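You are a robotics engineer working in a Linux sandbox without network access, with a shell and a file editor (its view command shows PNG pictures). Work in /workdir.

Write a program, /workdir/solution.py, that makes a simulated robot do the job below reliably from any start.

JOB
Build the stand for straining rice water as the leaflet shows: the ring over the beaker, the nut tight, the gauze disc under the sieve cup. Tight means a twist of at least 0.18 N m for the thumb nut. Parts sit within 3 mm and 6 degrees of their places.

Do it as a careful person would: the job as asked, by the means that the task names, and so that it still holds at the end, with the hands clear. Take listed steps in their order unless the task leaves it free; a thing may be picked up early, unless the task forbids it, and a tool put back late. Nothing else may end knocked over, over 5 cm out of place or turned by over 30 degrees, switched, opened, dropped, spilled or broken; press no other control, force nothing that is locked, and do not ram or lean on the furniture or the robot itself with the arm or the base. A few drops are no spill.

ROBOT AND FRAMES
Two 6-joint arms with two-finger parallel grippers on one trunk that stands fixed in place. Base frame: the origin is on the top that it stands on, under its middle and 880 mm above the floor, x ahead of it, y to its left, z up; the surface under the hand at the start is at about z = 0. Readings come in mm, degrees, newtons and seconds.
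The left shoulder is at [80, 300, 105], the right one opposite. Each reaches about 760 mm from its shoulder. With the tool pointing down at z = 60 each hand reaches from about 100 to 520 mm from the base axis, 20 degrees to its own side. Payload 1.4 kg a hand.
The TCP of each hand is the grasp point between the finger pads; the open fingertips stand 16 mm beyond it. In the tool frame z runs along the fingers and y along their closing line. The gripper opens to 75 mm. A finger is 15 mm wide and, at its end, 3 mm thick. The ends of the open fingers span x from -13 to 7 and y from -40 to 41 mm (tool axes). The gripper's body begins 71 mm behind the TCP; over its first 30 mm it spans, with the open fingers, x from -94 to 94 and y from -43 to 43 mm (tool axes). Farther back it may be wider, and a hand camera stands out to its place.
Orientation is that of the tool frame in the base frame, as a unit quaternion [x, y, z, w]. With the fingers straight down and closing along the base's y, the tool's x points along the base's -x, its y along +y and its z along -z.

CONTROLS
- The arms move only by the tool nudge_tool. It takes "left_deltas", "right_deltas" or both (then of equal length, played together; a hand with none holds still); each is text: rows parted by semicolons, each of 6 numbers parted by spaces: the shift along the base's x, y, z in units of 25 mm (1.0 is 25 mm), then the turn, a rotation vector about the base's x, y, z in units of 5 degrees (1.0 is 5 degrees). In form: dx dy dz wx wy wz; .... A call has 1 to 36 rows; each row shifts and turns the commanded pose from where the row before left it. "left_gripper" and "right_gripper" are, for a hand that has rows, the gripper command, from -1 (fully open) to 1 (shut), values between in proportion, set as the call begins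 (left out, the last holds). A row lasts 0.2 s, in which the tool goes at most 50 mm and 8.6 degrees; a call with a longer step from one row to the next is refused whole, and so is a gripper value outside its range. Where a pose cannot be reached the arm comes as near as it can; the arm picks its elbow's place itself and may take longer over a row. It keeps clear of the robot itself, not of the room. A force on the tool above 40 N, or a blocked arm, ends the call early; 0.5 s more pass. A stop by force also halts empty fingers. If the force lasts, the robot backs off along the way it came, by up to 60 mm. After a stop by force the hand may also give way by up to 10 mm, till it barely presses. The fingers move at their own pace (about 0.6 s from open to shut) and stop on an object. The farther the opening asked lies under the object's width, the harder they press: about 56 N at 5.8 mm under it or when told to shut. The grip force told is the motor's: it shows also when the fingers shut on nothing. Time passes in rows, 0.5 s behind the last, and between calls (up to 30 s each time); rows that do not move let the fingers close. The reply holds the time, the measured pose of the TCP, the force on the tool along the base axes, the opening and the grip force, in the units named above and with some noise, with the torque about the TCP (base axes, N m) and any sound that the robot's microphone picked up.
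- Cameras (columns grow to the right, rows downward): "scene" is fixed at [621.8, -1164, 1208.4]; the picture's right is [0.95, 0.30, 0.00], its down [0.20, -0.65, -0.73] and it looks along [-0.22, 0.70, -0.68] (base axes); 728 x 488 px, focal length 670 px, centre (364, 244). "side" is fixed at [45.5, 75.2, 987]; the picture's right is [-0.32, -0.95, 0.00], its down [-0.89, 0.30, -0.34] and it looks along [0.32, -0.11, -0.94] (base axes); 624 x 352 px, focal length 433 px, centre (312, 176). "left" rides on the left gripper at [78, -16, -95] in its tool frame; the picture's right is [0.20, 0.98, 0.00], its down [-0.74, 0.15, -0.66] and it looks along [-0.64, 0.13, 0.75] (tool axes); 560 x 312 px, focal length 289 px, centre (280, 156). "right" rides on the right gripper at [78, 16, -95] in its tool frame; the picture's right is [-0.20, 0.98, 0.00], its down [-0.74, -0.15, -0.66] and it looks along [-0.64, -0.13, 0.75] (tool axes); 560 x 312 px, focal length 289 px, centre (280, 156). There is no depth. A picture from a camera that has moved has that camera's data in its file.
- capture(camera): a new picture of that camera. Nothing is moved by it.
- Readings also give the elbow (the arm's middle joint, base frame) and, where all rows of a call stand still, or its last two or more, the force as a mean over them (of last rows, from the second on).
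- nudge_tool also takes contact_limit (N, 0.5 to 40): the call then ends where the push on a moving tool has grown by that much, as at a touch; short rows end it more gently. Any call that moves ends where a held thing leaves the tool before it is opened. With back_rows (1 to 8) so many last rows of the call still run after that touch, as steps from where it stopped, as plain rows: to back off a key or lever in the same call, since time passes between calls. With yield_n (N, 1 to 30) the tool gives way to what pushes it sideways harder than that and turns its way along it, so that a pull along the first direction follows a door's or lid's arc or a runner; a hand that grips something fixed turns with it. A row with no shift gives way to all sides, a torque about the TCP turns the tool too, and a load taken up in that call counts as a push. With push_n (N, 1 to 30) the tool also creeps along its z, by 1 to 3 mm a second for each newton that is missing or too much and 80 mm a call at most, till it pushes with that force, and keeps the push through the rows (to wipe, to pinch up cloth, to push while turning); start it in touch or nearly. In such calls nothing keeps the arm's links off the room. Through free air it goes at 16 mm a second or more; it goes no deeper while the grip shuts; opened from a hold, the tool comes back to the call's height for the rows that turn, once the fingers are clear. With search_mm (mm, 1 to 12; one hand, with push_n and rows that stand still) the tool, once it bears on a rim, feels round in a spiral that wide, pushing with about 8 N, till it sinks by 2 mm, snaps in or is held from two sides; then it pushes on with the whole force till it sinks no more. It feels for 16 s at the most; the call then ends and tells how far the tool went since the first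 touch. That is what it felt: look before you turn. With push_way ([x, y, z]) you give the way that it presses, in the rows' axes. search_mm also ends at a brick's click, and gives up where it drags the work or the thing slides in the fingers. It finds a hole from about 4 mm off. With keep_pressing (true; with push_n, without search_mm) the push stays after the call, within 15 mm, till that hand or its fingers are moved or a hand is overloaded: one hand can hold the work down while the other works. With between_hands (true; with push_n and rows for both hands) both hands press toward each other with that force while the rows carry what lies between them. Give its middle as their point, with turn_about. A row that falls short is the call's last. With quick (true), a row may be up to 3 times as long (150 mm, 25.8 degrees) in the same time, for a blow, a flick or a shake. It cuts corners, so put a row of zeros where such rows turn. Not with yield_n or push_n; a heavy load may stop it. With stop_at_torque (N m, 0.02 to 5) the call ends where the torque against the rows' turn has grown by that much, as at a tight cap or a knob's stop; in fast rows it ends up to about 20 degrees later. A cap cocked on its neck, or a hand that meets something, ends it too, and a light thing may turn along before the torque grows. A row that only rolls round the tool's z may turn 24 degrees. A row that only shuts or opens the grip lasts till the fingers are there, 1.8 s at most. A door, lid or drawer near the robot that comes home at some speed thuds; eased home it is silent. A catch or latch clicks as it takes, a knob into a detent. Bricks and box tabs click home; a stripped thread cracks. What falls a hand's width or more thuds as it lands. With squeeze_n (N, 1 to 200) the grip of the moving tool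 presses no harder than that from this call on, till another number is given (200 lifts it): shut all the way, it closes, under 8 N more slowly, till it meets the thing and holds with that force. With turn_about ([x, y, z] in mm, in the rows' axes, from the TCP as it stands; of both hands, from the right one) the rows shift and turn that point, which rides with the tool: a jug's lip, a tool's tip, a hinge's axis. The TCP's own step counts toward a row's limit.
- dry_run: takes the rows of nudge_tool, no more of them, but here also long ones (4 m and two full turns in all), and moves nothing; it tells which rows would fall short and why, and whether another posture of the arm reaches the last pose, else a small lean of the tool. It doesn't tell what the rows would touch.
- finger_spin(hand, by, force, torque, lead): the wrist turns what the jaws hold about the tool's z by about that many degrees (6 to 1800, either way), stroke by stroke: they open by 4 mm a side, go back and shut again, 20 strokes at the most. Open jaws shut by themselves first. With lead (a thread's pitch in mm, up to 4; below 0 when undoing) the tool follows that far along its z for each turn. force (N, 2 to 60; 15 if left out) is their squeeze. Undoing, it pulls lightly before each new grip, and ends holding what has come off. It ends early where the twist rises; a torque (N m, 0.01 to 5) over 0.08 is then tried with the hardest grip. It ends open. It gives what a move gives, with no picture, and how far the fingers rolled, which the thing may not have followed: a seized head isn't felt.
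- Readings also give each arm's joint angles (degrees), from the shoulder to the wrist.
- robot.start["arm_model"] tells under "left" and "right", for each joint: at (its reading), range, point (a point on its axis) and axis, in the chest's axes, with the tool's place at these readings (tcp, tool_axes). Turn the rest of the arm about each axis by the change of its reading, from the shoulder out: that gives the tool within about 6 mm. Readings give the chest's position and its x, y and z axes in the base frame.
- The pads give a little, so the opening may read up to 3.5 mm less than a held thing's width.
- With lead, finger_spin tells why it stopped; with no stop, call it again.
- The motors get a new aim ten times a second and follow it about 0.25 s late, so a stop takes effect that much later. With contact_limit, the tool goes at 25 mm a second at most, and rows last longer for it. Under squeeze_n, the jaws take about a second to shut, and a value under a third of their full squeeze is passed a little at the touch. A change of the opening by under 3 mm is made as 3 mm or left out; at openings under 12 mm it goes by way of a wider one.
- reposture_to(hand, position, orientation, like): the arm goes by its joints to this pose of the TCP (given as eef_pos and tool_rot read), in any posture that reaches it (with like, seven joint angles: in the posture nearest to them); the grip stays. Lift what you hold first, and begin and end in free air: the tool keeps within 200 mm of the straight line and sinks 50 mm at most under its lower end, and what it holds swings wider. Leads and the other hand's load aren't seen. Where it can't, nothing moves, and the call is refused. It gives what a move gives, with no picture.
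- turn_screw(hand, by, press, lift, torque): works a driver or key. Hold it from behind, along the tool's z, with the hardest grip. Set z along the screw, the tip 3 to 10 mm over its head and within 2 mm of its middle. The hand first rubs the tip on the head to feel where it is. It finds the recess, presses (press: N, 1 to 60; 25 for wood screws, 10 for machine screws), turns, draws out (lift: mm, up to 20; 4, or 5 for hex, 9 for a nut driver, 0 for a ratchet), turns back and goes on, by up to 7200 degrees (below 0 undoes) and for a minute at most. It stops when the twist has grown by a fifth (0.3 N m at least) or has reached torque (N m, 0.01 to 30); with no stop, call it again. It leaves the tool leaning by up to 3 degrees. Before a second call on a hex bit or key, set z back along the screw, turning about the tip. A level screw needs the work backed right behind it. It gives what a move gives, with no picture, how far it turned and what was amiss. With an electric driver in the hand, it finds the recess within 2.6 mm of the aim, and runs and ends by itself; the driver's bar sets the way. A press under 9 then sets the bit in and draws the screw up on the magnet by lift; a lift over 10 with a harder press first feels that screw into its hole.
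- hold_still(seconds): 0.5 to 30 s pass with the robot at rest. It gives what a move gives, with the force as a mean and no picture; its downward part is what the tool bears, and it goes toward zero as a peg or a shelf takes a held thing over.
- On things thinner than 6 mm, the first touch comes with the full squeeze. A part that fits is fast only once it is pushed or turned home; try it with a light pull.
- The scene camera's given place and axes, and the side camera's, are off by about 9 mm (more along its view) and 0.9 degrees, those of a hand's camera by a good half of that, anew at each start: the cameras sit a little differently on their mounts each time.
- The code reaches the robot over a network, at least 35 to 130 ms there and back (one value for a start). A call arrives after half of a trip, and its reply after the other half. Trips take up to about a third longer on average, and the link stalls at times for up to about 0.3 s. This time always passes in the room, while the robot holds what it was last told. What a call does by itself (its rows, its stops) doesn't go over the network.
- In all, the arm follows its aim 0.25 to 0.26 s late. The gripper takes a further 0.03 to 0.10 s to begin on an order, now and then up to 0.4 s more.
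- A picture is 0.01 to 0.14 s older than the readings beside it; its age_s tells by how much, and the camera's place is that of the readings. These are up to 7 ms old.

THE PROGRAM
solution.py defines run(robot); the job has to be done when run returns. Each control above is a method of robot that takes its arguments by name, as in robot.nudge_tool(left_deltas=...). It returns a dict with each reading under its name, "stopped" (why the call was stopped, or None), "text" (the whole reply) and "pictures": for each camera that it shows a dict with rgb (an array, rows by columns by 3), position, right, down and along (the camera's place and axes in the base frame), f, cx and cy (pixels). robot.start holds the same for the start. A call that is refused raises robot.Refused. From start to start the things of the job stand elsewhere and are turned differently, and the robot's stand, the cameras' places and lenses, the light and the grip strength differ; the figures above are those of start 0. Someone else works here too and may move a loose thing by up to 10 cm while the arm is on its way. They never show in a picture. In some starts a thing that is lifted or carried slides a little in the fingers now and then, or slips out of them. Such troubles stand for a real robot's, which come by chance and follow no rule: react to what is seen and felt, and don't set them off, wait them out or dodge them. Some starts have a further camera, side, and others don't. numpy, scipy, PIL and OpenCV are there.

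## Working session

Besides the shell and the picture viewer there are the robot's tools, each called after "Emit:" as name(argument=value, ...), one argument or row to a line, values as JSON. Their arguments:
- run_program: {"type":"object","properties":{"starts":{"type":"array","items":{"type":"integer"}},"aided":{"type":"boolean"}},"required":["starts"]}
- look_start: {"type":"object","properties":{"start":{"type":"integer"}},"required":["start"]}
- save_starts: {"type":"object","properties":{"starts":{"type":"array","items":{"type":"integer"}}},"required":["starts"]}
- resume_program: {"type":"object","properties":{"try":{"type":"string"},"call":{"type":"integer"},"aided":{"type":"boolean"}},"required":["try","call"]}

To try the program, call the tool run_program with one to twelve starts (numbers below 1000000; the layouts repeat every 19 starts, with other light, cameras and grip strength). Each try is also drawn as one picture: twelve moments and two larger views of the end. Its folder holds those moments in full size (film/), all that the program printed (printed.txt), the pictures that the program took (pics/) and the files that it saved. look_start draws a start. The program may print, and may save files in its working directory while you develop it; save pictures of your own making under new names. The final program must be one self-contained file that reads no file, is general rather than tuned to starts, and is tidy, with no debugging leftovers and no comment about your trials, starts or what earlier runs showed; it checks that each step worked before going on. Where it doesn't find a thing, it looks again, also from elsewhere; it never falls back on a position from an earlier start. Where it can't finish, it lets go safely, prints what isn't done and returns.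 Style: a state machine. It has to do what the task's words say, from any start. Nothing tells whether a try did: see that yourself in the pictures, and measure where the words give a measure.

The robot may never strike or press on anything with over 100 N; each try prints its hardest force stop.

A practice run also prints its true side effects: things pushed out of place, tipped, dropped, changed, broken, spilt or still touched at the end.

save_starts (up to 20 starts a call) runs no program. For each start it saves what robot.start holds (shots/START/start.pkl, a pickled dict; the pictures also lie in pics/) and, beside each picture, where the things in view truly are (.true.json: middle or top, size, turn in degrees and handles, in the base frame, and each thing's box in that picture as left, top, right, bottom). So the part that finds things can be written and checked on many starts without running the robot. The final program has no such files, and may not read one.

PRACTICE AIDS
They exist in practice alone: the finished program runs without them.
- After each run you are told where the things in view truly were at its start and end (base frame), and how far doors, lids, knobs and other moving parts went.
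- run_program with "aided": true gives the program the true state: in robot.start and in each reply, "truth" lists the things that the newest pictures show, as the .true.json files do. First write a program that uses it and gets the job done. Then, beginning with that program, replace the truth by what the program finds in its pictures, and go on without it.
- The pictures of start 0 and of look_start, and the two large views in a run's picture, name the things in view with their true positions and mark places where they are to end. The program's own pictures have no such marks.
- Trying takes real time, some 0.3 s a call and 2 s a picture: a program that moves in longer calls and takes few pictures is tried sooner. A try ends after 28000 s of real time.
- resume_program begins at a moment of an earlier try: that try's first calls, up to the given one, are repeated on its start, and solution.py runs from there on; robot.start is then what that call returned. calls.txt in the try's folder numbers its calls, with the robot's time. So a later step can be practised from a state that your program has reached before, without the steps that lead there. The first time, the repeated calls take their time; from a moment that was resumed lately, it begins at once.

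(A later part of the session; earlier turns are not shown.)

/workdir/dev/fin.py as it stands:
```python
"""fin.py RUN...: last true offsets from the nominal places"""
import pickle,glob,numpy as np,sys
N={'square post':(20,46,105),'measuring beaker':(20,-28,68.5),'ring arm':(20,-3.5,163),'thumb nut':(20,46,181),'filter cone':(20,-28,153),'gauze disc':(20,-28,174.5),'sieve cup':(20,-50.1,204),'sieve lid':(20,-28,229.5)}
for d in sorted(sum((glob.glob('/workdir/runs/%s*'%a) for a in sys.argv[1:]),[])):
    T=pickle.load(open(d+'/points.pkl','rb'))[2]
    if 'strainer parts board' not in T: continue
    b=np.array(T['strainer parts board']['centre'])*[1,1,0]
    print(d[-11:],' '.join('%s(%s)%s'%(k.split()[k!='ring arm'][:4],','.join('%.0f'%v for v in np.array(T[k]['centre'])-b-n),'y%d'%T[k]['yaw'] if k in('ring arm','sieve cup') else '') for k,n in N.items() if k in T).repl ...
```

Emit:
run_program(
  starts=[85,86,87,88,89,90,91,92,93,94],
  aided=true,
)

```text
start 85: the program ran to its end; ended at 1189 s after 651 calls; force stops 0; side effects: none; picture: runs/037_start85/film.png
truly, at the start (base frame, mm): square post middle [453.0, 35.0, 91.0], turned -90.0 degrees; measuring beaker middle [194.0, 144.0, 55.0], turned -18.0 degrees; ring arm middle [235.0, -5.0, 30.0], turned -90.0 degrees; filter cone middle [440.0, 150.0, 60.0], turned -90.0 degrees; gauze disc middle [332.0, 150.0, 21.0], turned -90.0 degrees; sieve cup middle [365.0, -157.0, 29.0], turned 0.0 degrees; sieve lid middle [179.0, -134.0, 26.0], turned -93.0 degrees; thumb nut middle [460.0, -78.0, 20.0], turned 14.0 degrees; saucepan middle [303.0, -321.0, 42.0], turned -175.0 degrees; kitchen scale middle [240.0, 315.0, 9.0], turned -88.0 degrees; kitchen scale tare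 button middle [156.0, 257.0, 19.0], slid to -0.0 (shut 0.0, open 2.0); plastic jar middle [405.0, 488.0, 309.0], turned -90.0 degrees; stand foot middle [355.0, -5.0, 40.0], turned -90.0 degrees; funnel middle [565.0, -550.0, 41.0], turned -50.0 degrees; steel bowl middle [275.0, -565.0, 26.0], turned -90.0 degrees; strainer parts board middle [335.0, -5.0, 35.0], turned -90.0 degrees
truly, at the end (base frame, mm): square post middle [355.0, 41.0, 105.0], turned -90.0 degrees; measuring beaker middle [355.0, -33.0, 69.0], turned -17.0 degrees; ring arm middle [355.0, -10.0, 162.0], turned -91.0 degrees; filter cone middle [354.0, -34.0, 152.0], turned -106.0 degrees; gauze disc middle [354.0, -34.0, 174.0], turned -91.0 degrees; sieve cup middle [355.0, -56.0, 203.0], turned -90.0 degrees; sieve lid middle [355.0, -34.0, 229.0], turned -46.0 degrees; thumb nut middle [356.0, 40.0, 181.0], turned 7.0 degrees; kitchen scale middle [240.0, 315.0, 9.0], turned -88.0 degrees; kitchen scale tare button middle [156.0, 257.0, 19.0], slid to -0.0 (shut 0.0, open 2.0); saucepan middle [303.0, -321.0, 42.0], turned -175.0 degrees; steel bowl middle [275.0, -565.0, 26.0], turned -90.0 degrees; plastic jar middle [405.0, 488.0, 309.0], turned -90.0 degrees; jar lid middle [405.0, 488.0, 372.0], turned -90.0 degrees; stand foot middle [355.0, -5.0, 40.0], turned -90.0 degrees; top drawer unit drawer middle [102.0, -525.0, -125.0], slid to 0.0 (shut 0.0, open 475.0)
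truly, parts that move: kitchen scale tare button slides from 0 (shut) to 2 (open) mm: -0 at the start, -0 to -0 on the way, -0 at the end; top drawer unit drawer slides from 0 (shut) to 475 (open) mm: 0 at the start, 0 to 0 on the way, 0 at the end
The stand is built.
calls 652 pictures 126 cpu 126

start 86: the program ran to its end; ended at 1121 s after 635 calls; force stops 0; side effects: none; picture: runs/037_start86/film.png
truly, at the start (base frame, mm): square post middle [453.0, 35.0, 91.0], turned -90.0 degrees; measuring beaker middle [211.0, 153.0, 55.0], turned -90.0 degrees; ring arm middle [235.0, -5.0, 30.0], turned -90.0 degrees; filter cone middle [440.0, 150.0, 60.0], turned -90.0 degrees; gauze disc middle [325.0, 177.0, 21.0], turned 138.0 degrees; sieve cup middle [412.0, -158.0, 29.0], turned -172.0 degrees; sieve lid middle [235.0, -157.0, 28.0], turned -90.0 degrees; thumb nut middle [446.0, -78.0, 20.0], turned -7.0 degrees; saucepan middle [303.0, -321.0, 42.0], turned -175.0 degrees; kitchen scale middle [240.0, 315.0, 9.0], turned -88.0 degrees; kitchen scale tare button middle [156.0, 257.0, 19.0], slid to -0.0 (shut 0.0, open 2.0); stand foot middle [355.0, -5.0, 40.0], turned -90.0 degrees; funnel middle [565.0, -550.0, 41.0], turned -50.0 degrees; steel bowl middle [275.0, -565.0, 26.0], turned -90.0 degrees; strainer parts board middle [335.0, -5.0, 35.0], turned -90.0 degrees; strainer leaflet middle [602.0, 26.0, 133.0], turned -89.0 degrees
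truly, at the end (base frame, mm): square post middle [355.0, 40.0, 105.0], turned -90.0 degrees; measuring beaker middle [355.0, -34.0, 69.0], turned -89.0 degrees; ring arm middle [355.0, -10.0, 162.0], turned -90.0 degrees; filter cone middle [355.0, -34.0, 152.0], turned -102.0 degrees; gauze disc middle [355.0, -33.0, 174.0], turned 141.0 degrees; sieve cup middle [355.0, -56.0, 203.0], turned -89.0 degrees; sieve lid middle [354.0, -33.0, 229.0], turned -89.0 degrees; thumb nut middle [356.0, 39.0, 181.0], turned 16.0 degrees; kitchen scale middle [240.0, 315.0, 9.0], turned -88.0 degrees; kitchen scale tare button middle [156.0, 257.0, 19.0], slid to -0.0 (shut 0.0, open 2.0); saucepan middle [303.0, -321.0, 42.0], turned -175.0 degrees; steel bowl middle [275.0, -565.0, 26.0], turned -90.0 degrees; stand foot middle [355.0, -5.0, 40.0], turned -90.0 degrees; strainer parts board middle [335.0, -5.0, 35.0], turned -90.0 degrees; steel tumbler middle [435.0, -635.0, 48.0], turned -90.0 degrees; strainer middle [253.0, -722.0, 20.0], turned -170.0 degrees
truly, parts that move: kitchen scale tare button slides from 0 (shut) to 2 (open) mm: -0 at the start, -0 to -0 on the way, -0 at the end
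The stand is built.
calls 636 pictures 123 cpu 123

start 87: the program ran to its end; ended at 1239 s after 649 calls; force stops 0; side effects: none; picture: runs/037_start87/film.png
truly, at the start (base frame, mm): square post middle [503.0, 135.0, 91.0], turned -90.0 degrees; measuring beaker middle [255.0, 236.0, 55.0], turned -63.0 degrees; ring arm middle [285.0, 95.0, 30.0], turned -90.0 degrees; filter cone middle [490.0, 250.0, 60.0], turned -90.0 degrees; gauze disc middle [354.0, 257.0, 21.0], turned 150.0 degrees; sieve cup middle [415.0, -57.0, 29.0], turned 0.0 degrees; sieve lid middle [283.0, -46.0, 28.0], turned 101.0 degrees; thumb nut middle [493.0, 86.0, 20.0], turned 21.0 degrees; saucepan middle [353.0, -221.0, 42.0], turned -175.0 degrees; kitchen scale middle [290.0, 415.0, 9.0], turned -88.0 degrees; steel bowl middle [325.0, -465.0, 26.0], turned -90.0 degrees; stand foot middle [405.0, 95.0, 40.0], turned -90.0 degrees; strainer parts board middle [385.0, 95.0, 35.0], turned -90.0 degrees; kitchen scale tare button middle [206.0, 357.0, 19.0], slid to -0.0 (shut 0.0, open 2.0); steel tumbler middle [485.0, -535.0, 48.0], turned -90.0 degrees; funnel middle [615.0, -450.0, 41.0], turned -50.0 degrees
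truly, at the end (base frame, mm): square post middle [406.0, 140.0, 105.0], turned -90.0 degrees; measuring beaker middle [404.0, 67.0, 69.0], turned -64.0 degrees; ring arm middle [405.0, 90.0, 162.0], turned -91.0 degrees; filter cone middle [405.0, 67.0, 152.0], turned -102.0 degrees; gauze disc middle [405.0, 67.0, 174.0], turned -165.0 degrees; sieve cup middle [405.0, 44.0, 203.0], turned -90.0 degrees; sieve lid middle [405.0, 67.0, 229.0], turned 100.0 degrees; thumb nut middle [406.0, 139.0, 181.0], turned 21.0 degrees; kitchen scale tare button middle [206.0, 357.0, 19.0], slid to -0.0 (shut 0.0, open 2.0); kitchen scale middle [290.0, 415.0, 9.0], turned -88.0 degrees; steel bowl middle [325.0, -465.0, 26.0], turned -90.0 degrees; saucepan middle [353.0, -221.0, 42.0], turned -175.0 degrees; strainer middle [303.0, -622.0, 20.0], turned -170.0 degrees; top drawer unit drawer middle [152.0, -425.0, -125.0], slid to 0.0 (shut 0.0, open 475.0); plastic jar middle [455.0, 588.0, 309.0], turned -90.0 degrees; steel tumbler middle [485.0, -535.0, 48.0], turned -90.0 degrees
truly, parts that move: kitchen scale tare button slides from 0 (shut) to 2 (open) mm: -0 at the start, -0 to -0 on the way, -0 at the end; top drawer unit drawer slides from 0 (shut) to 475 (open) mm: 0 at the start, 0 to 0 on the way, 0 at the end
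ring: the other parts have moved
nut: no free way for the left arm
nut: no free way for the left arm
nut: no free way for the left arm
nut: no free way for the left arm
The stand is built.
calls 650 pictures 132 cpu 232

start 88: the program ran to its end; ended at 1241 s after 682 calls; force stops 0; side effects: none; picture: runs/037_start88/film.png
truly, at the start (base frame, mm): square post middle [503.0, 85.0, 91.0], turned -90.0 degrees; measuring beaker middle [263.0, 182.0, 55.0], turned -99.0 degrees; ring arm middle [285.0, 45.0, 30.0], turned -90.0 degrees; filter cone middle [490.0, 200.0, 60.0], turned -90.0 degrees; gauze disc middle [393.0, 175.0, 21.0], turned -100.0 degrees; sieve cup middle [415.0, -107.0, 29.0], turned 0.0 degrees; sieve lid middle [268.0, -100.0, 28.0], turned -69.0 degrees; thumb nut middle [533.0, -75.0, 20.0], turned 124.0 degrees; saucepan middle [353.0, -271.0, 42.0], turned -175.0 degrees; kitchen scale middle [290.0, 365.0, 9.0], turned -88.0 degrees; kitchen scale tare button middle [206.0, 307.0, 19.0], slid to -0.0 (shut 0.0, open 2.0); steel bowl middle [325.0, -515.0, 26.0], turned -90.0 degrees; stand foot middle [405.0, 45.0, 40.0], turned -90.0 degrees; strainer parts board middle [385.0, 45.0, 35.0], turned -90.0 degrees; funnel middle [615.0, -500.0, 41.0], turned -50.0 degrees; plastic jar middle [455.0, 538.0, 309.0], turned -90.0 degrees
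truly, at the end (base frame, mm): square post middle [405.0, 90.0, 105.0], turned -90.0 degrees; measuring beaker middle [405.0, 17.0, 69.0], turned -97.0 degrees; ring arm middle [405.0, 40.0, 162.0], turned -91.0 degrees; filter cone middle [405.0, 16.0, 152.0], turned -88.0 degrees; gauze disc middle [404.0, 15.0, 174.0], turned -100.0 degrees; sieve cup middle [405.0, -6.0, 203.0], turned -89.0 degrees; sieve lid middle [405.0, 17.0, 229.0], turned -68.0 degrees; thumb nut middle [405.0, 89.0, 181.0], turned 107.0 degrees; kitchen scale tare button middle [206.0, 307.0, 19.0], slid to -0.0 (shut 0.0, open 2.0); kitchen scale middle [290.0, 365.0, 9.0], turned -88.0 degrees; steel bowl middle [325.0, -515.0, 26.0], turned -90.0 degrees; saucepan middle [353.0, -271.0, 42.0], turned -175.0 degrees; plastic jar middle [455.0, 538.0, 309.0], turned -90.0 degrees; jar lid middle [455.0, 538.0, 372.0], turned -90.0 degrees; strainer middle [303.0, -672.0, 20.0], turned -170.0 degrees; steel tumbler middle [485.0, -585.0, 48.0], turned -90.0 degrees
truly, parts that move: kitchen scale tare button slides from 0 (shut) to 2 (open) mm: -0 at the start, -0 to -0 on the way, -0 at the end
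The stand is built.
calls 683 pictures 136 cpu 142

start 89: the program ran to its end; ended at 1198 s after 681 calls; force stops 0; side effects: none; picture: runs/037_start89/film.png
truly, at the start (base frame, mm): square post middle [453.0, -15.0, 91.0], turned -90.0 degrees; measuring beaker middle [247.0, 85.0, 55.0], turned 77.0 degrees; ring arm middle [235.0, -55.0, 30.0], turned -90.0 degrees; filter cone middle [440.0, 100.0, 60.0], turned -90.0 degrees; gauze disc middle [332.0, 100.0, 21.0], turned -90.0 degrees; sieve cup middle [365.0, -207.0, 29.0], turned 0.0 degrees; sieve lid middle [177.0, -207.0, 26.0], turned -109.0 degrees; thumb nut middle [463.0, -126.0, 20.0], turned -126.0 degrees; saucepan middle [303.0, -371.0, 42.0], turned -175.0 degrees; kitchen scale middle [240.0, 265.0, 9.0], turned -88.0 degrees; kitchen scale tare button middle [156.0, 207.0, 19.0], slid to -0.0 (shut 0.0, open 2.0); stand foot middle [355.0, -55.0, 40.0], turned -90.0 degrees; strainer parts board middle [335.0, -55.0, 35.0], turned -90.0 degrees; strainer leaflet middle [628.0, -29.0, 133.0], turned -89.0 degrees; funnel middle [565.0, -600.0, 41.0], turned -50.0 degrees; steel bowl middle [275.0, -615.0, 26.0], turned -90.0 degrees
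truly, at the end (base frame, mm): square post middle [356.0, -10.0, 105.0], turned -90.0 degrees; measuring beaker middle [354.0, -83.0, 69.0], turned 73.0 degrees; ring arm middle [355.0, -60.0, 162.0], turned -90.0 degrees; filter cone middle [355.0, -85.0, 152.0], turned -102.0 degrees; gauze disc middle [355.0, -85.0, 174.0], turned -89.0 degrees; sieve cup middle [354.0, -108.0, 203.0], turned -94.0 degrees; sieve lid middle [356.0, -85.0, 229.0], turned -33.0 degrees; thumb nut middle [356.0, -11.0, 181.0], turned -154.0 degrees; kitchen scale middle [240.0, 265.0, 9.0], turned -88.0 degrees; kitchen scale tare button middle [156.0, 207.0, 19.0], slid to -0.0 (shut 0.0, open 2.0); saucepan middle [303.0, -371.0, 42.0], turned -175.0 degrees; steel bowl middle [275.0, -615.0, 26.0], turned -90.0 degrees; stand foot middle [355.0, -55.0, 40.0], turned -90.0 degrees; strainer parts board middle [335.0, -55.0, 35.0], turned -90.0 degrees; steel tumbler middle [435.0, -685.0, 48.0], turned -90.0 degrees; strainer middle [253.0, -772.0, 20.0], turned -170.0 degrees
truly, parts that move: kitchen scale tare button slides from 0 (shut) to 2 (open) mm: -0 at the start, -0 to -0 on the way, -0 at the end
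The stand is built.
calls 682 pictures 136 cpu 147

start 90: the program ran to its end; ended at 1172 s after 655 calls; force stops 0; side effects: none; picture: runs/037_start90/film.png
truly, at the start (base frame, mm): square post middle [453.0, 85.0, 91.0], turned -90.0 degrees; measuring beaker middle [249.0, 200.0, 55.0], turned 18.0 degrees; ring arm middle [235.0, 45.0, 30.0], turned -90.0 degrees; filter cone middle [440.0, 200.0, 60.0], turned -90.0 degrees; gauze disc middle [332.0, 200.0, 21.0], turned -90.0 degrees; sieve cup middle [365.0, -107.0, 29.0], turned 0.0 degrees; sieve lid middle [238.0, -79.0, 28.0], turned 97.0 degrees; thumb nut middle [476.0, -26.0, 20.0], turned 5.0 degrees; saucepan middle [303.0, -271.0, 42.0], turned -175.0 degrees; kitchen scale middle [240.0, 365.0, 9.0], turned -88.0 degrees; stand foot middle [355.0, 45.0, 40.0], turned -90.0 degrees; kitchen scale tare button middle [156.0, 307.0, 19.0], slid to -0.0 (shut 0.0, open 2.0); steel bowl middle [275.0, -515.0, 26.0], turned -90.0 degrees; strainer parts board middle [335.0, 45.0, 35.0], turned -90.0 degrees; funnel middle [565.0, -500.0, 41.0], turned -50.0 degrees; strainer leaflet middle [617.0, 95.0, 133.0], turned -89.0 degrees
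truly, at the end (base frame, mm): square post middle [356.0, 90.0, 105.0], turned -90.0 degrees; measuring beaker middle [355.0, 17.0, 69.0], turned 16.0 degrees; ring arm middle [355.0, 40.0, 162.0], turned -91.0 degrees; filter cone middle [355.0, 17.0, 152.0], turned -105.0 degrees; gauze disc middle [355.0, 17.0, 174.0], turned -107.0 degrees; sieve cup middle [354.0, -5.0, 203.0], turned -91.0 degrees; sieve lid middle [355.0, 18.0, 229.0], turned 113.0 degrees; thumb nut middle [356.0, 90.0, 181.0], turned 7.0 degrees; kitchen scale middle [240.0, 365.0, 9.0], turned -88.0 degrees; kitchen scale tare button middle [156.0, 307.0, 19.0], slid to -0.0 (shut 0.0, open 2.0); steel bowl middle [275.0, -515.0, 26.0], turned -90.0 degrees; saucepan middle [303.0, -271.0, 42.0], turned -175.0 degrees; plastic jar middle [405.0, 538.0, 309.0], turned -90.0 degrees; jar lid middle [405.0, 538.0, 372.0], turned -90.0 degrees; strainer middle [253.0, -672.0, 20.0], turned -170.0 degrees; top drawer unit drawer middle [102.0, -475.0, -125.0], slid to 0.0 (shut 0.0, open 475.0)
truly, parts that move: kitchen scale tare button slides from 0 (shut) to 2 (open) mm: -0 at the start, -0 to -0 on the way, -0 at the end; top drawer unit drawer slides from 0 (shut) to 475 (open) mm: 0 at the start, 0 to 0 on the way, 0 at the end
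The stand is built.
calls 656 pictures 135 cpu 137

start 91: the program ran to its end; ended at 1409 s after 806 calls; force stops 0; side effects: none; picture: runs/037_start91/film.png
truly, at the start (base frame, mm): square post middle [503.0, 85.0, 91.0], turned -90.0 degrees; measuring beaker middle [164.0, 197.0, 27.0], turned -101.0 degrees; ring arm middle [285.0, 45.0, 30.0], turned -90.0 degrees; filter cone middle [490.0, 200.0, 60.0], turned -90.0 degrees; gauze disc middle [374.0, 202.0, 21.0], turned -123.0 degrees; sieve cup middle [415.0, -107.0, 29.0], turned 0.0 degrees; sieve lid middle [285.0, -107.0, 28.0], turned -90.0 degrees; thumb nut middle [501.0, 39.0, 20.0], turned 63.0 degrees; saucepan middle [353.0, -271.0, 42.0], turned -175.0 degrees; kitchen scale middle [290.0, 365.0, 9.0], turned -88.0 degrees; kitchen scale tare button middle [206.0, 307.0, 19.0], slid to -0.0 (shut 0.0, open 2.0); stand foot middle [405.0, 45.0, 40.0], turned -90.0 degrees; steel bowl middle [325.0, -515.0, 26.0], turned -90.0 degrees; strainer parts board middle [385.0, 45.0, 35.0], turned -90.0 degrees; plastic jar middle [455.0, 538.0, 309.0], turned -90.0 degrees; steel tumbler middle [485.0, -585.0, 48.0], turned -90.0 degrees
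truly, at the end (base frame, mm): square post middle [405.0, 91.0, 105.0], turned -90.0 degrees; measuring beaker middle [404.0, 17.0, 69.0], turned 116.0 degrees; ring arm middle [405.0, 40.0, 162.0], turned -90.0 degrees; filter cone middle [404.0, 17.0, 152.0], turned -88.0 degrees; gauze disc middle [404.0, 16.0, 174.0], turned -123.0 degrees; sieve cup middle [405.0, -6.0, 203.0], turned -90.0 degrees; sieve lid middle [404.0, 16.0, 229.0], turned -91.0 degrees; thumb nut middle [405.0, 90.0, 181.0], turned 52.0 degrees; kitchen scale tare button middle [206.0, 307.0, 19.0], slid to -0.0 (shut 0.0, open 2.0); kitchen scale middle [290.0, 365.0, 9.0], turned -88.0 degrees; steel bowl middle [325.0, -515.0, 26.0], turned -90.0 degrees; saucepan middle [353.0, -271.0, 42.0], turned -175.0 degrees; plastic jar middle [455.0, 538.0, 309.0], turned -90.0 degrees; strainer middle [303.0, -672.0, 20.0], turned -170.0 degrees; jar lid middle [455.0, 538.0, 372.0], turned -90.0 degrees; steel tumbler middle [485.0, -585.0, 48.0], turned -90.0 degrees
truly, parts that move: kitchen scale tare button slides from 0 (shut) to 2 (open) mm: -0 at the start, -0 to -0 on the way, -0 at the end
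The stand is built.
calls 807 pictures 151 cpu 175

start 92: the program ran to its end; ended at 1213 s after 698 calls; force stops 0; side effects: none; picture: runs/037_start92/film.png
truly, at the start (base frame, mm): square post middle [503.0, 35.0, 91.0], turned -90.0 degrees; measuring beaker middle [246.0, 172.0, 55.0], turned 112.0 degrees; ring arm middle [285.0, -5.0, 30.0], turned -90.0 degrees; filter cone middle [490.0, 150.0, 60.0], turned -90.0 degrees; gauze disc middle [367.0, 195.0, 21.0], turned 116.0 degrees; sieve cup middle [415.0, -157.0, 29.0], turned 0.0 degrees; sieve lid middle [255.0, -146.0, 28.0], turned -45.0 degrees; thumb nut middle [484.0, -7.0, 20.0], turned 75.0 degrees; saucepan middle [353.0, -321.0, 42.0], turned -175.0 degrees; kitchen scale middle [290.0, 315.0, 9.0], turned -88.0 degrees; kitchen scale tare button middle [206.0, 257.0, 19.0], slid to -0.0 (shut 0.0, open 2.0); plastic jar middle [455.0, 488.0, 309.0], turned -90.0 degrees; steel bowl middle [325.0, -565.0, 26.0], turned -90.0 degrees; stand foot middle [405.0, -5.0, 40.0], turned -90.0 degrees; strainer parts board middle [385.0, -5.0, 35.0], turned -90.0 degrees; jar lid middle [455.0, 488.0, 372.0], turned -90.0 degrees
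truly, at the end (base frame, mm): square post middle [406.0, 40.0, 105.0], turned -90.0 degrees; measuring beaker middle [405.0, -33.0, 69.0], turned 109.0 degrees; ring arm middle [406.0, -10.0, 162.0], turned -90.0 degrees; filter cone middle [405.0, -34.0, 152.0], turned -107.0 degrees; gauze disc middle [405.0, -33.0, 174.0], turned 87.0 degrees; sieve cup middle [406.0, -56.0, 203.0], turned -89.0 degrees; sieve lid middle [406.0, -33.0, 229.0], turned -45.0 degrees; thumb nut middle [406.0, 39.0, 181.0], turned 66.0 degrees; kitchen scale tare button middle [206.0, 257.0, 19.0], slid to -0.0 (shut 0.0, open 2.0); kitchen scale middle [290.0, 315.0, 9.0], turned -88.0 degrees; saucepan middle [353.0, -321.0, 42.0], turned -175.0 degrees; steel bowl middle [325.0, -565.0, 26.0], turned -90.0 degrees; plastic jar middle [455.0, 488.0, 309.0], turned -90.0 degrees; jar lid middle [455.0, 488.0, 372.0], turned -90.0 degrees; stand foot middle [405.0, -5.0, 40.0], turned -90.0 degrees; strainer parts board middle [385.0, -5.0, 35.0], turned -90.0 degrees
truly, parts that move: kitchen scale tare button slides from 0 (shut) to 2 (open) mm: -0 at the start, -0 to -0 on the way, -0 at the end
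The stand is built.
calls 699 pictures 137 cpu 146

start 93: the program ran to its end; ended at 1286 s after 718 calls; force stops 1, the hardest at 40 N; side effects: none; picture: runs/037_start93/film.png
truly, at the start (base frame, mm): square post middle [503.0, 35.0, 91.0], turned -90.0 degrees; measuring beaker middle [280.0, 150.0, 55.0], turned -90.0 degrees; ring arm middle [285.0, -5.0, 30.0], turned -90.0 degrees; filter cone middle [490.0, 150.0, 60.0], turned -90.0 degrees; gauze disc middle [382.0, 150.0, 21.0], turned -90.0 degrees; sieve cup middle [415.0, -157.0, 29.0], turned 0.0 degrees; sieve lid middle [247.0, -136.0, 28.0], turned 103.0 degrees; thumb nut middle [519.0, -86.0, 20.0], turned 48.0 degrees; saucepan middle [353.0, -321.0, 42.0], turned -175.0 degrees; kitchen scale middle [290.0, 315.0, 9.0], turned -88.0 degrees; kitchen scale tare button middle [206.0, 257.0, 19.0], slid to -0.0 (shut 0.0, open 2.0); plastic jar middle [455.0, 488.0, 309.0], turned -90.0 degrees; steel bowl middle [325.0, -565.0, 26.0], turned -90.0 degrees; stand foot middle [405.0, -5.0, 40.0], turned -90.0 degrees; strainer parts board middle [385.0, -5.0, 35.0], turned -90.0 degrees; jar lid middle [455.0, 488.0, 372.0], turned -90.0 degrees
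truly, at the end (base frame, mm): square post middle [406.0, 40.0, 105.0], turned -90.0 degrees; measuring beaker middle [404.0, -33.0, 69.0], turned -72.0 degrees; ring arm middle [405.0, -10.0, 162.0], turned -91.0 degrees; filter cone middle [405.0, -34.0, 152.0], turned -100.0 degrees; gauze disc middle [405.0, -34.0, 174.0], turned -90.0 degrees; sieve cup middle [405.0, -56.0, 203.0], turned -89.0 degrees; sieve lid middle [405.0, -34.0, 229.0], turned 104.0 degrees; thumb nut middle [406.0, 39.0, 181.0], turned 35.0 degrees; kitchen scale tare button middle [206.0, 257.0, 19.0], slid to -0.0 (shut 0.0, open 2.0); kitchen scale middle [290.0, 315.0, 9.0], turned -88.0 degrees; saucepan middle [353.0, -321.0, 42.0], turned -175.0 degrees; steel bowl middle [325.0, -565.0, 26.0], turned -90.0 degrees; plastic jar middle [455.0, 488.0, 309.0], turned -90.0 degrees; jar lid middle [455.0, 488.0, 372.0], turned -90.0 degrees; top drawer unit drawer middle [152.0, -525.0, -125.0], slid to 0.0 (shut 0.0, open 475.0); strainer middle [303.0, -722.0, 20.0], turned -170.0 degrees
truly, parts that move: kitchen scale tare button slides from 0 (shut) to 2 (open) mm: -0 at the start, -0 to -0 on the way, -0 at the end; top drawer unit drawer slides from 0 (shut) to 475 (open) mm: 0 at the start, 0 to 0 on the way, 0 at the end
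beaker: slid in the fingers
cup: stopped in row 1 (left hand): the force on the tool passed its limit at 40 N (the readings are from after the stop); the commanded pose is now the measured one
The stand is built.
calls 719 pictures 139 cpu 161

start 94: the program ran to its end; ended at 1249 s after 697 calls; force stops 0; side effects: none; picture: runs/037_start94/film.png
truly, at the start (base frame, mm): square post middle [503.0, -15.0, 91.0], turned -90.0 degrees; measuring beaker middle [252.0, 114.0, 55.0], turned -30.0 degrees; ring arm middle [285.0, -55.0, 30.0], turned -90.0 degrees; filter cone middle [490.0, 100.0, 60.0], turned -90.0 degrees; gauze disc middle [368.0, 113.0, 21.0], turned -155.0 degrees; sieve cup middle [415.0, -207.0, 29.0], turned 0.0 degrees; sieve lid middle [276.0, -214.0, 28.0], turned -178.0 degrees; thumb nut middle [546.0, -66.0, 14.0], turned 106.0 degrees; saucepan middle [353.0, -371.0, 42.0], turned -175.0 degrees; kitchen scale middle [290.0, 265.0, 9.0], turned -88.0 degrees; kitchen scale tare button middle [206.0, 207.0, 19.0], slid to -0.0 (shut 0.0, open 2.0); plastic jar middle [455.0, 438.0, 309.0], turned -90.0 degrees; stand foot middle [405.0, -55.0, 40.0], turned -90.0 degrees; strainer parts board middle [385.0, -55.0, 35.0], turned -90.0 degrees; jar lid middle [455.0, 438.0, 372.0], turned -90.0 degrees; steel bowl middle [325.0, -615.0, 26.0], turned -90.0 degrees
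truly, at the end (base frame, mm): square post middle [405.0, -9.0, 105.0], turned -90.0 degrees; measuring beaker middle [404.0, -83.0, 69.0], turned -28.0 degrees; ring arm middle [405.0, -60.0, 162.0], turned -90.0 degrees; filter cone middle [404.0, -83.0, 152.0], turned -104.0 degrees; gauze disc middle [405.0, -84.0, 174.0], turned -154.0 degrees; sieve cup middle [405.0, -106.0, 203.0], turned -89.0 degrees; sieve lid middle [404.0, -83.0, 229.0], turned -176.0 degrees; thumb nut middle [406.0, -10.0, 181.0], turned 122.0 degrees; kitchen scale tare button middle [206.0, 207.0, 19.0], slid to -0.0 (shut 0.0, open 2.0); kitchen scale middle [290.0, 265.0, 9.0], turned -88.0 degrees; saucepan middle [353.0, -371.0, 42.0], turned -175.0 degrees; plastic jar middle [455.0, 438.0, 309.0], turned -90.0 degrees; steel bowl middle [325.0, -615.0, 26.0], turned -90.0 degrees; jar lid middle [455.0, 438.0, 372.0], turned -90.0 degrees; stand foot middle [405.0, -55.0, 40.0], turned -90.0 degrees; strainer parts board middle [385.0, -55.0, 35.0], turned -90.0 degrees
truly, parts that move: kitchen scale tare button slides from 0 (shut) to 2 (open) mm: -0 at the start, -0 to -0 on the way, -0 at the end
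The stand is built.
calls 698 pictures 134 cpu 141
```

```bash
cd /workdir && export OMP_NUM_THREADS=1 OPENBLAS_NUM_THREADS=1 && cp -r src dev/src_037 && python3 dev/fin.py 037; ./S 037 | cut -c1-420; grep -n "STOPPED" runs/037_start93/log.txt | cut -c1-200
```

```text
037_start85 post(0,0,0) beak(0,0,0) ring(0,-2,-1)y-91 nut(1,-1,0) cone(-1,-1,-1) disc(-1,-1,0) cup(0,-1,-1)y-90 lid(0,-1,0)
037_start86 post(0,-1,0) beak(0,-1,0) ring(0,-2,-1)y-90 nut(1,-2,0) cone(0,-1,-1) disc(0,0,0) cup(0,-1,-1)y-89 lid(-1,0,0)
037_start87 post(1,-1,0) beak(-1,0,0) ring(0,-2,-1)y-91 nut(1,-2,0) cone(0,0,-1) disc(0,0,0) cup(0,-1,-1)y-90 lid(0,0,0)
037_start88 post(0,-1,0) beak(0,0,0) ring(0,-2,-1)y-91 nut(0,-2,0) cone(0,-1,-1) disc(-1,-2,0) cup(0,-1,-1)y-89 lid(0,0,0)
037_start89 post(1,-1,0) beak(-1,0,0) ring(0,-2,-1)y-90 nut(1,-2,0) cone(0,-2,-1) disc(0,-2,0) cup(-1,-3,-1)y-94 lid(1,-2,0)
037_start90 post(1,-1,0) beak(0,0,0) ring(0,-2,-1)y-91 nut(1,-1,0) cone(0,0,-1) disc(0,0,0) cup(-1,0,-1)y-91 lid(0,1,0)
037_start91 post(0,0,0) beak(-1,0,0) ring(0,-2,-1)y-90 nut(0,-1,0) cone(-1,0,-1) disc(-1,-1,0) cup(0,-1,-1)y-90 lid(-1,-1,0)
037_start92 post(1,-1,0) beak(0,0,0) ring(1,-2,-1)y-90 nut(1,-2,0) cone(0,-1,-1) disc(0,0,0) cup(1,-1,-1)y-89 lid(1,0,0)
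037_start93 post(1,-1,0) beak(-1,0,0) ring(0,-2,-1)y-91 nut(1,-2,0) cone(0,-1,-1) disc(0,-1,0) cup(0,-1,-1)y-89 lid(0,-1,0)
037_start94 post(0,0,0) beak(-1,0,0) ring(0,-2,-1)y-90 nut(1,-1,0) cone(-1,0,-1) disc(0,-1,0) cup(0,-1,-1)y-89 lid(-1,0,0)
# 037_start85 The stand is built. | calls 652 pictures 126 cpu 126
   4 SEEK; 54 post[0.1 0.1 0.2 0.3]; 100 beaker[0.9 0.3 0.2 0]; 152 ring[0.4 0 1 0.5]; 402 nut[0.2 0.4 0.2 0]; 453 cone[1.2 0 0.1 0]; 508 disc[0.9 0.6 0.6 0]; 533 SET_DOWN; 596 cup[1.4 0 0.3 0.3]; 639 lid[2.3 1.2 0.3 0]
# 037_start86 The stand is built. | calls 636 pictures 123 cpu 123
   48 post[0.2 0.2 0.2 0.3]; 93 beaker[1.5 0.3 0.1 0]; 155 ring[0.8 0.3 1.3 0.7]; 399 nut[0.2 0.5 0.2 0]; 452 cone[0.9 0.1 0.2 0]; 517 disc[0.9 0.6 0.5 0]; 570 cup[0.8 0 0.1 0.2]; 623 lid[3.2 0.8 0.6 0]
# 037_start87 ring: the other parts have moved | nut: no free way for the left arm | nut: no free way for the left arm | nut: no free way for the left arm | nut: no free way for the left arm | The stand is built. | calls 650 pictures 132 cpu 232
   4 SEEK; 63 post[0.2 0 0.2 0.6]; 110 beaker[0.6 0.5 0.4 0]; 132 SET_DOWN; 133 RECOVER; 137 SET_DOWN; 199 ring[0.2 0.2 1.5 0.7]; 206 RECOVER; 206 RECOVER; 206 RECOVER; 220 RECOVER; 429 nut[0.1 0.6 0.1 0]; 479 cone[0.7 0.2 0.8 0]; 526 disc[1.3 0.8 0.3 0]; 583 cup[2.3 0.5 0.3 0.5]; 635 lid[1.2 0.4 0.6 0]
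# 037_start88 The stand is built. | calls 683 pictures 136 cpu 142
   62 post[0.4 0.1 0.1 0.1]; 107 beaker[0.5 0.4 0.1 0]; 159 ring[0.1 0.1 1.3 0.7]; 181 SET_DOWN; 430 nut[0.4 0.5 0.7 0]; 480 cone[0.4 0.5 0.4 0]; 531 disc[1 0.9 0.7 0]; 553 SET_DOWN; 616 cup[1 0.3 0.3 0.6]; 668 lid[0.8 0.7 0.2 0]
# 037_start89 The stand is built. | calls 682 pictures 136 cpu 147
   4 SEEK; 61 post[0.4 0.3 0.2 0.2]; 107 beaker[0.5 0.3 0.2 0]; 159 ring[0.3 0.1 1.1 0.4]; 412 nut[0.2 0.9 0.2 0]; 466 cone[1.5 0.2 0.4 0]; 520 disc[0.6 0.7 0.4 0]; 547 SET_DOWN; 602 cup[1.1 0.1 0.3 3.4]; 612 SEEK; 669 lid[1.2 0.7 0.1 0]
# 037_start90 The stand is built. | calls 656 pictures 135 cpu 137
   4 SEEK; 56 post[0.3 0 0.1 0.1]; 104 beaker[0.9 0.5 0.1 0]; 159 ring[0.1 0.1 1.1 0.1]; 391 nut[0.2 0.7 0.4 0]; 441 cone[0.7 0.2 0.1 0]; 501 disc[1.7 0.6 0.8 0]; 526 SET_DOWN; 589 cup[1 0.6 0.7 1.8]; 641 lid[1.7 0.2 0.1 0]
# 037_start91 The stand is built. | calls 807 pictures 151 cpu 175
   4 SEEK; 59 post[0.5 0.2 0.2 0.2]; 78 SET_DOWN; 140 beaker[1.2 0.7 0.4 0]; 216 ring[0.2 0.4 1.4 0.3]; 241 SET_DOWN; 512 nut[0.3 0.6 0.7 0]; 567 cone[1.1 0.5 0.5 0]; 592 SET_DOWN; 662 disc[0.6 0.7 0.6 0]; 682 SET_DOWN; 745 cup[0.6 0.1 0.7 0.4]; 794 lid[2.1 0.5 0.3 0]
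# 037_start92 The stand is built. | calls 699 pictures 137 cpu 146
   52 post[0.2 0.1 0.1 0.2]; 77 SET_DOWN; 134 beaker[0.3 0.4 0.2 0]; 182 ring[0.4 0.1 1.6 0.3]; 435 nut[0.1 0.7 0.2 0]; 488 cone[1.3 0.2 0.4 0]; 546 disc[1.4 0.8 0.4 0]; 574 SET_DOWN; 632 cup[1.4 0.1 0.2 0.5]; 684 lid[1.1 0.6 0.4 0]
# 037_start93 beaker: slid in the fingers | cup: stopped in row 1 (left hand): the force on the tool passed its limit at 40 N (the readings are from after | The stand is built. | calls 719 pictures 139 cpu 161
   66 post[0.7 0.1 0 0]; 92 RECOVER; 120 beaker[0.6 0.4 0.1 0]; 179 ring[0.3 0.2 1.3 0.3]; 204 SET_DOWN; 459 nut[0.2 0.6 0.5 0]; 513 cone[0.9 0.1 0.4 0]; 563 disc[1.3 0.7 0.7 0]; 584 STOPPED stopped in row 1 (left hand): the force on the tool passed its limit at 40 N (the readings are from after th; 585 RECOVER; 609 SET_DOWN; 663 cup[1.5 0.3 0.2 0.5]; 706 lid[0.8 0.9 0.2 0]
# 037_start94 The stand is built. | calls 698 pictures 134 cpu 141
   54 post[0.2 0.3 0.2 0.7]; 77 SET_DOWN; 133 beaker[0.7 0.5 0 0]; 181 ring[0.1 0.1 1 0.5]; 442 nut[0.1 1 0.1 0]; 495 cone[0.7 0 0.4 0]; 553 disc[0.9 0.8 0.5 0]; 575 SET_DOWN; 632 cup[1.4 0.2 0.1 1.1]; 683 lid[1.6 0.5 0.4 0]
357:443 STOPPED stopped in row 24 (left hand): the torque grew by the amount asked; the commanded pose is now the measured one
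484:584 STOPPED stopped in row 1 (left hand): the force on the tool passed its limit at 40 N (the readings are from after the stop); the commanded pose is now the measured one
```

```bash
cd /workdir && export OMP_NUM_THREADS=1 OPENBLAS_NUM_THREADS=1 && ./L 037_start93 563 600 170 | head -40; echo; ./L 037_start87 199 232 150 | head -40; echo; ./L 037_start89 585 603 190 | grep -v route
```

```text
563 look lr disc True at [19.9 -28.6 165.5 0.5 0.2 -0.2] TRUE [19 -29 174] t1 y-90.0 err [0.9 0.4 0.5] t1 | fix=0.52 fix=0.56 disc=0.61(2.0)
563 DONE disc [1.3 0.7 0.7 0] TRUE [19 -29 174] t1 y-90.0 err [0.9 0.4 0.5] t1
563 == advance ['disc'] t=990.2
563 route l 2 to [-171 310 202] [0 -32 110 78 90 0]
565 route r 3 to [-174 -372 202] [-30 -32 110 78 90 0]
567 == choose ['disc'] t=1002.7
567 plan left pitch 30 bearing -60 > -120 STOP [-80 130 12 0 0 -60]
567 == approach ['cup'] t=1002.7
567 route l 3 to [-39 -150 123] [58 49 38 63 88 -3]
570 look l cup True at [8.7 -152.8 11.8 -0.2 0 0.3] TRUE [30 -152 29] t0 y0.0 err [0.8 -0.6 -0.2] t0 | fix=0.64 cup=0.62(1.9)
570 route l 2 to [-33 -160 84] [58 51 44 56 88 -2]
573 look l cup True at [8.8 -153 11.8 -0.1 -0.1 0.5] TRUE [30 -152 29] t0 y0.0 err [0.9 -0.7 -0.1] t0 | fix=0.64 cup=0.59(1.8)
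573 search cup True [8.8 -152.9 11.8 -0.1 -0.1 0.5] TRUE [30 -152 29] t0 y0.0 err [0.9 -0.7 -0.1] t0 | cup=0.57(1.7) cup=0.58(1.8) cup=0.58(1.8) cup=0.57(1.7) cup=0.56(1.
573 == grasp ['cup'] t=1021.2
575 jaws l (26,) 25.9
576 line l off [-0.9 1.8 -3.7 0.3 0.3 0] F [0.4 -0.4 1.4] w 25.9
576 trim True 0 [-0.9 1.9 -3.7 0.3 0.3 0]
577 look l cup True at [8.9 -152.9 11.9 -0.1 -0.1 0.1] TRUE [30 -152 29] t0 y0.0 err [1 -0.8 -0.1] t0 | fix=0.62 cup=0.56(1.7)
579 line l off [-3.7 4.6 -12.2 1.8 1 -0.1] F [-1.6 2.4 0.4] w 25.9
583 trim True 4 [-0.7 0.6 -1.9 0.2 -0.2 -0.1]
584 STOPPED stopped in row 1 (left hand): the force on the tool passed its limit at 40 N (the readings are from after the stop); the commanded pose is now the measured on
585 == recover ['cup'] t=1038.3
586 jaws l (26,) 26.3
587 line l off [2.4 -1.3 -11.4 0.6 0.4 0] F [-0.4 -0.9 -1.2] w 26.3
589 jaws l (75,) 74.9
589 == choose ['cup'] t=1043.7
589 plan right pitch 0 bearing 45 > -45 STOP [-80 130 12 0 0 -90]
589 == approach ['cup'] t=1043.7
589 route l 5 to [-171 310 201] [0 -32 110 78 90 0]
591 route r 5 to [37 -181 87] [19 32 72 76 90 -25]
594 look r cup True at [9.6 -155.2 11.6 0.2 -0.2 1.3] TRUE [32 -155 29] t0 y2.0 err [-0.3 0.2 -0.3] t0 | fix=0.31 fix=0.35 cup=0.44(1.3)
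594 search cup True [9.7 -155.3 11.7 0.4 -0.3 1.9] TRUE [32 -155 29] t0 y2.0 err [-0.3 0.3 -0.2] t1 | cup=0.11(0.3) cup=0.08(0.3) cup=0.09(0.3) cup=0.07(0.2) cup=0.08(0.3
594 == grasp ['cup'] t=1072.2
596 jaws r (26,) 26.3
598 line r off [0.8 -1.7 0.4 0 -0.1 -0.1] F [1.4 0.6 0.7] w 26.3
598 trim True 0 [0.8 -1.7 0.4 0 -0.1 -0.1]
599 look r cup True at [9.8 -155.3 11.6 0.2 -0.2 1.3] TRUE [32 -155 29] t0 y2.0 err [-0.2 0.1 -0.3] t0 | fix=0.41 cup=0.51(1.5)
600 line r off [-1.3 0.3 -3.5 -0.1 0.3 -0.1] F [-0.4 0.7 1.5] w 26.3

199 look rl ring True at [20.3 45.2 153 1.8 -0.3 0.2] TRUE [20 -5 162] t2 y-90.0 err [0.4 0.5 -0.6] t2 | fix=0.54 fix=0.52 ring=0.49(1.6)
199 DONE ring [0.2 0.2 1.5 0.7] TRUE [20 -5 162] t2 y-90.0 err [0.4 0.5 -0.6] t2
199 == advance ['ring'] t=329.2
199 route l 2 to [-175 282 200] [-30 -32 110 78 90 0]
201 route r 2 to [-199 -482 200] [-30 -32 110 78 90 0]
203 == choose ['ring'] t=342.4
203 plan left pitch 30 bearing -59 > -44 
203 == approach ['nut'] t=342.4
203 route l 4 to [89 23 148] [19 25 70 60 72 -34]
206 look l nut True at [108 -8.8 12 0 -0.1 0.9] TRUE [108 -9 20] t0 y21.0 err [0 0.2 0] t0 | fix=0.57 nut=0.73(2.4)
206 == recover ['nut'] t=352.1
206 == choose ['nut'] t=352.1
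206 plan left pitch 30 bearing -59 > -44 
206 == approach ['nut'] t=352.1
206 == recover ['nut'] t=352.1
206 == choose ['nut'] t=352.1
206 plan left pitch 30 bearing -59 > -44 
206 == approach ['nut'] t=352.1
206 == recover ['nut'] t=352.1
206 == choose ['nut'] t=352.1
206 plan left pitch 30 bearing -59 > -44 
206 == approach ['nut'] t=352.1
206 route l 8 to [100 5 71] [20 29 83 44 72 -33]
209 look l nut True at [107.9 -8.8 12.2 -0.1 -0.2 0.7] TRUE [108 -9 20] t0 y21.0 err [-0.1 0.2 0.2] t0 | fix=0.42 nut=0.55(1.8)
209 search nut True [107.4 -8 12.9 -0.1 0 0] TRUE [108 -9 20] t0 y21.0 err [-0.6 1 0.9] t0 | nut=0.29(1.0) nut=0.28(0.9) nut=0.28(0.9) nut=0.31(1.0) n
209 == grasp ['nut'] t=385.7
211 jaws l (48,) 47.9
213 line l off [-1.5 -1 1.3 0.1 -0.1 0] F [-0.7 -0.6 2.1] w 47.9
213 trim True 0 [-1.5 -0.9 1.3 0.1 -0.1 0]
214 look l nut True at [107.7 -8.3 12.5 0 -0.1 0.3] TRUE [108 -9 20] t0 y21.0 err [-0.3 0.7 0.5] t0 | fix=0.50 nut=0.50(1.7)
215 line l off [-1.4 -0.1 -1.4 0 0.4 -0.2] F [0.1 0.9 1.2] w 47.9
217 trim True 2 [0.7 -0.9 -0.5 -0.2 -0.2 -0.3]
218 jaws l (0, 30) 26.9
218 == lift ['nut'] t=397.8
219 line l off [-0.7 0.7 10.3 -0.4 -0.8 0] F [-1.8 0.9 -1.5] w 26.9
220 look l nut True misfit [88.5 -53.2 -125.7 -0.9 -1.1 -15.1] slip [0.3 0.1 -0.9 -0.5 -0.2 -0.2] TRUE [107 -9 55] t1 y21.0 err [0.4 0.9 0.4] t1 | fix
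220 == carry ['nut'] t=399.8
220 plan left pitch 30 bearing -60 > -45 
220 == recover ['nut'] t=399.8
220 == lift ['nut'] t=399.8

586 look lr cup True misfit [-0.4 -1.7 16.7 -0.5 0.2 -1.1] slip [0.2 0.2 -0.1 -0.1 0.1 0.2] TRUE [17 -54 220] t0 y-91.0 err [1.1 0.6 0] t0 | fix=0.44 fix=0.55 cup=0.57(1.7)
586 == insert ['cup'] t=1017.3
589 dip/press ((8.69123448962003), 4) [2.6 -1.2 6.2 -1.8 1.4 -1.4]
590 line r off [0.6 -0.4 1 0 -0.2 -0.1] F [2.6 1.4 1.5] w 3.4
592 dip/press (4,) [0.7 -0.9 -0.3 0 -0.5 0.1]
594 look lr cup True misfit [0.4 0.1 0 -0.3 -0.2 0.3] slip [0.3 0.3 -0.2 -0.1 0.1 0.1] TRUE [18 -53 203] t1 y-89.0 err [0.7 0.5 -0.2] t1 | fix=0.44 fix=0.57 cup=0.61(1.9)
594 == centre ['cup'] t=1024.6
597 trim True 3 [0.5 0.2 -0.7 0.6 -0.5 -0.2]
597 == release ['cup'] t=1028.4
598 jaws r (26,) 26.4
599 line r off [0.6 1.6 1.5 0.2 -0.2 -0.2] F [-1.4 -1.4 -2.6] w 26.4
600 jaws r (75,) 75.0
600 == check ['cup'] t=1032.8
602 look lr cup True at [20.8 -30.3 186.3 0.6 0.7 -93.4] TRUE [19 -53 203] t1 y-94.0 err [0.4 0.4 -0.1] t1 | fix=0.47 fix=0.56 cup=0.58(1.8)
602 DONE cup [1.1 0.1 0.3 3.4] TRUE [19 -53 203] t1 y-94.0 err [0.4 0.4 -0.1] t1
602 == advance ['cup'] t=1032.8
```

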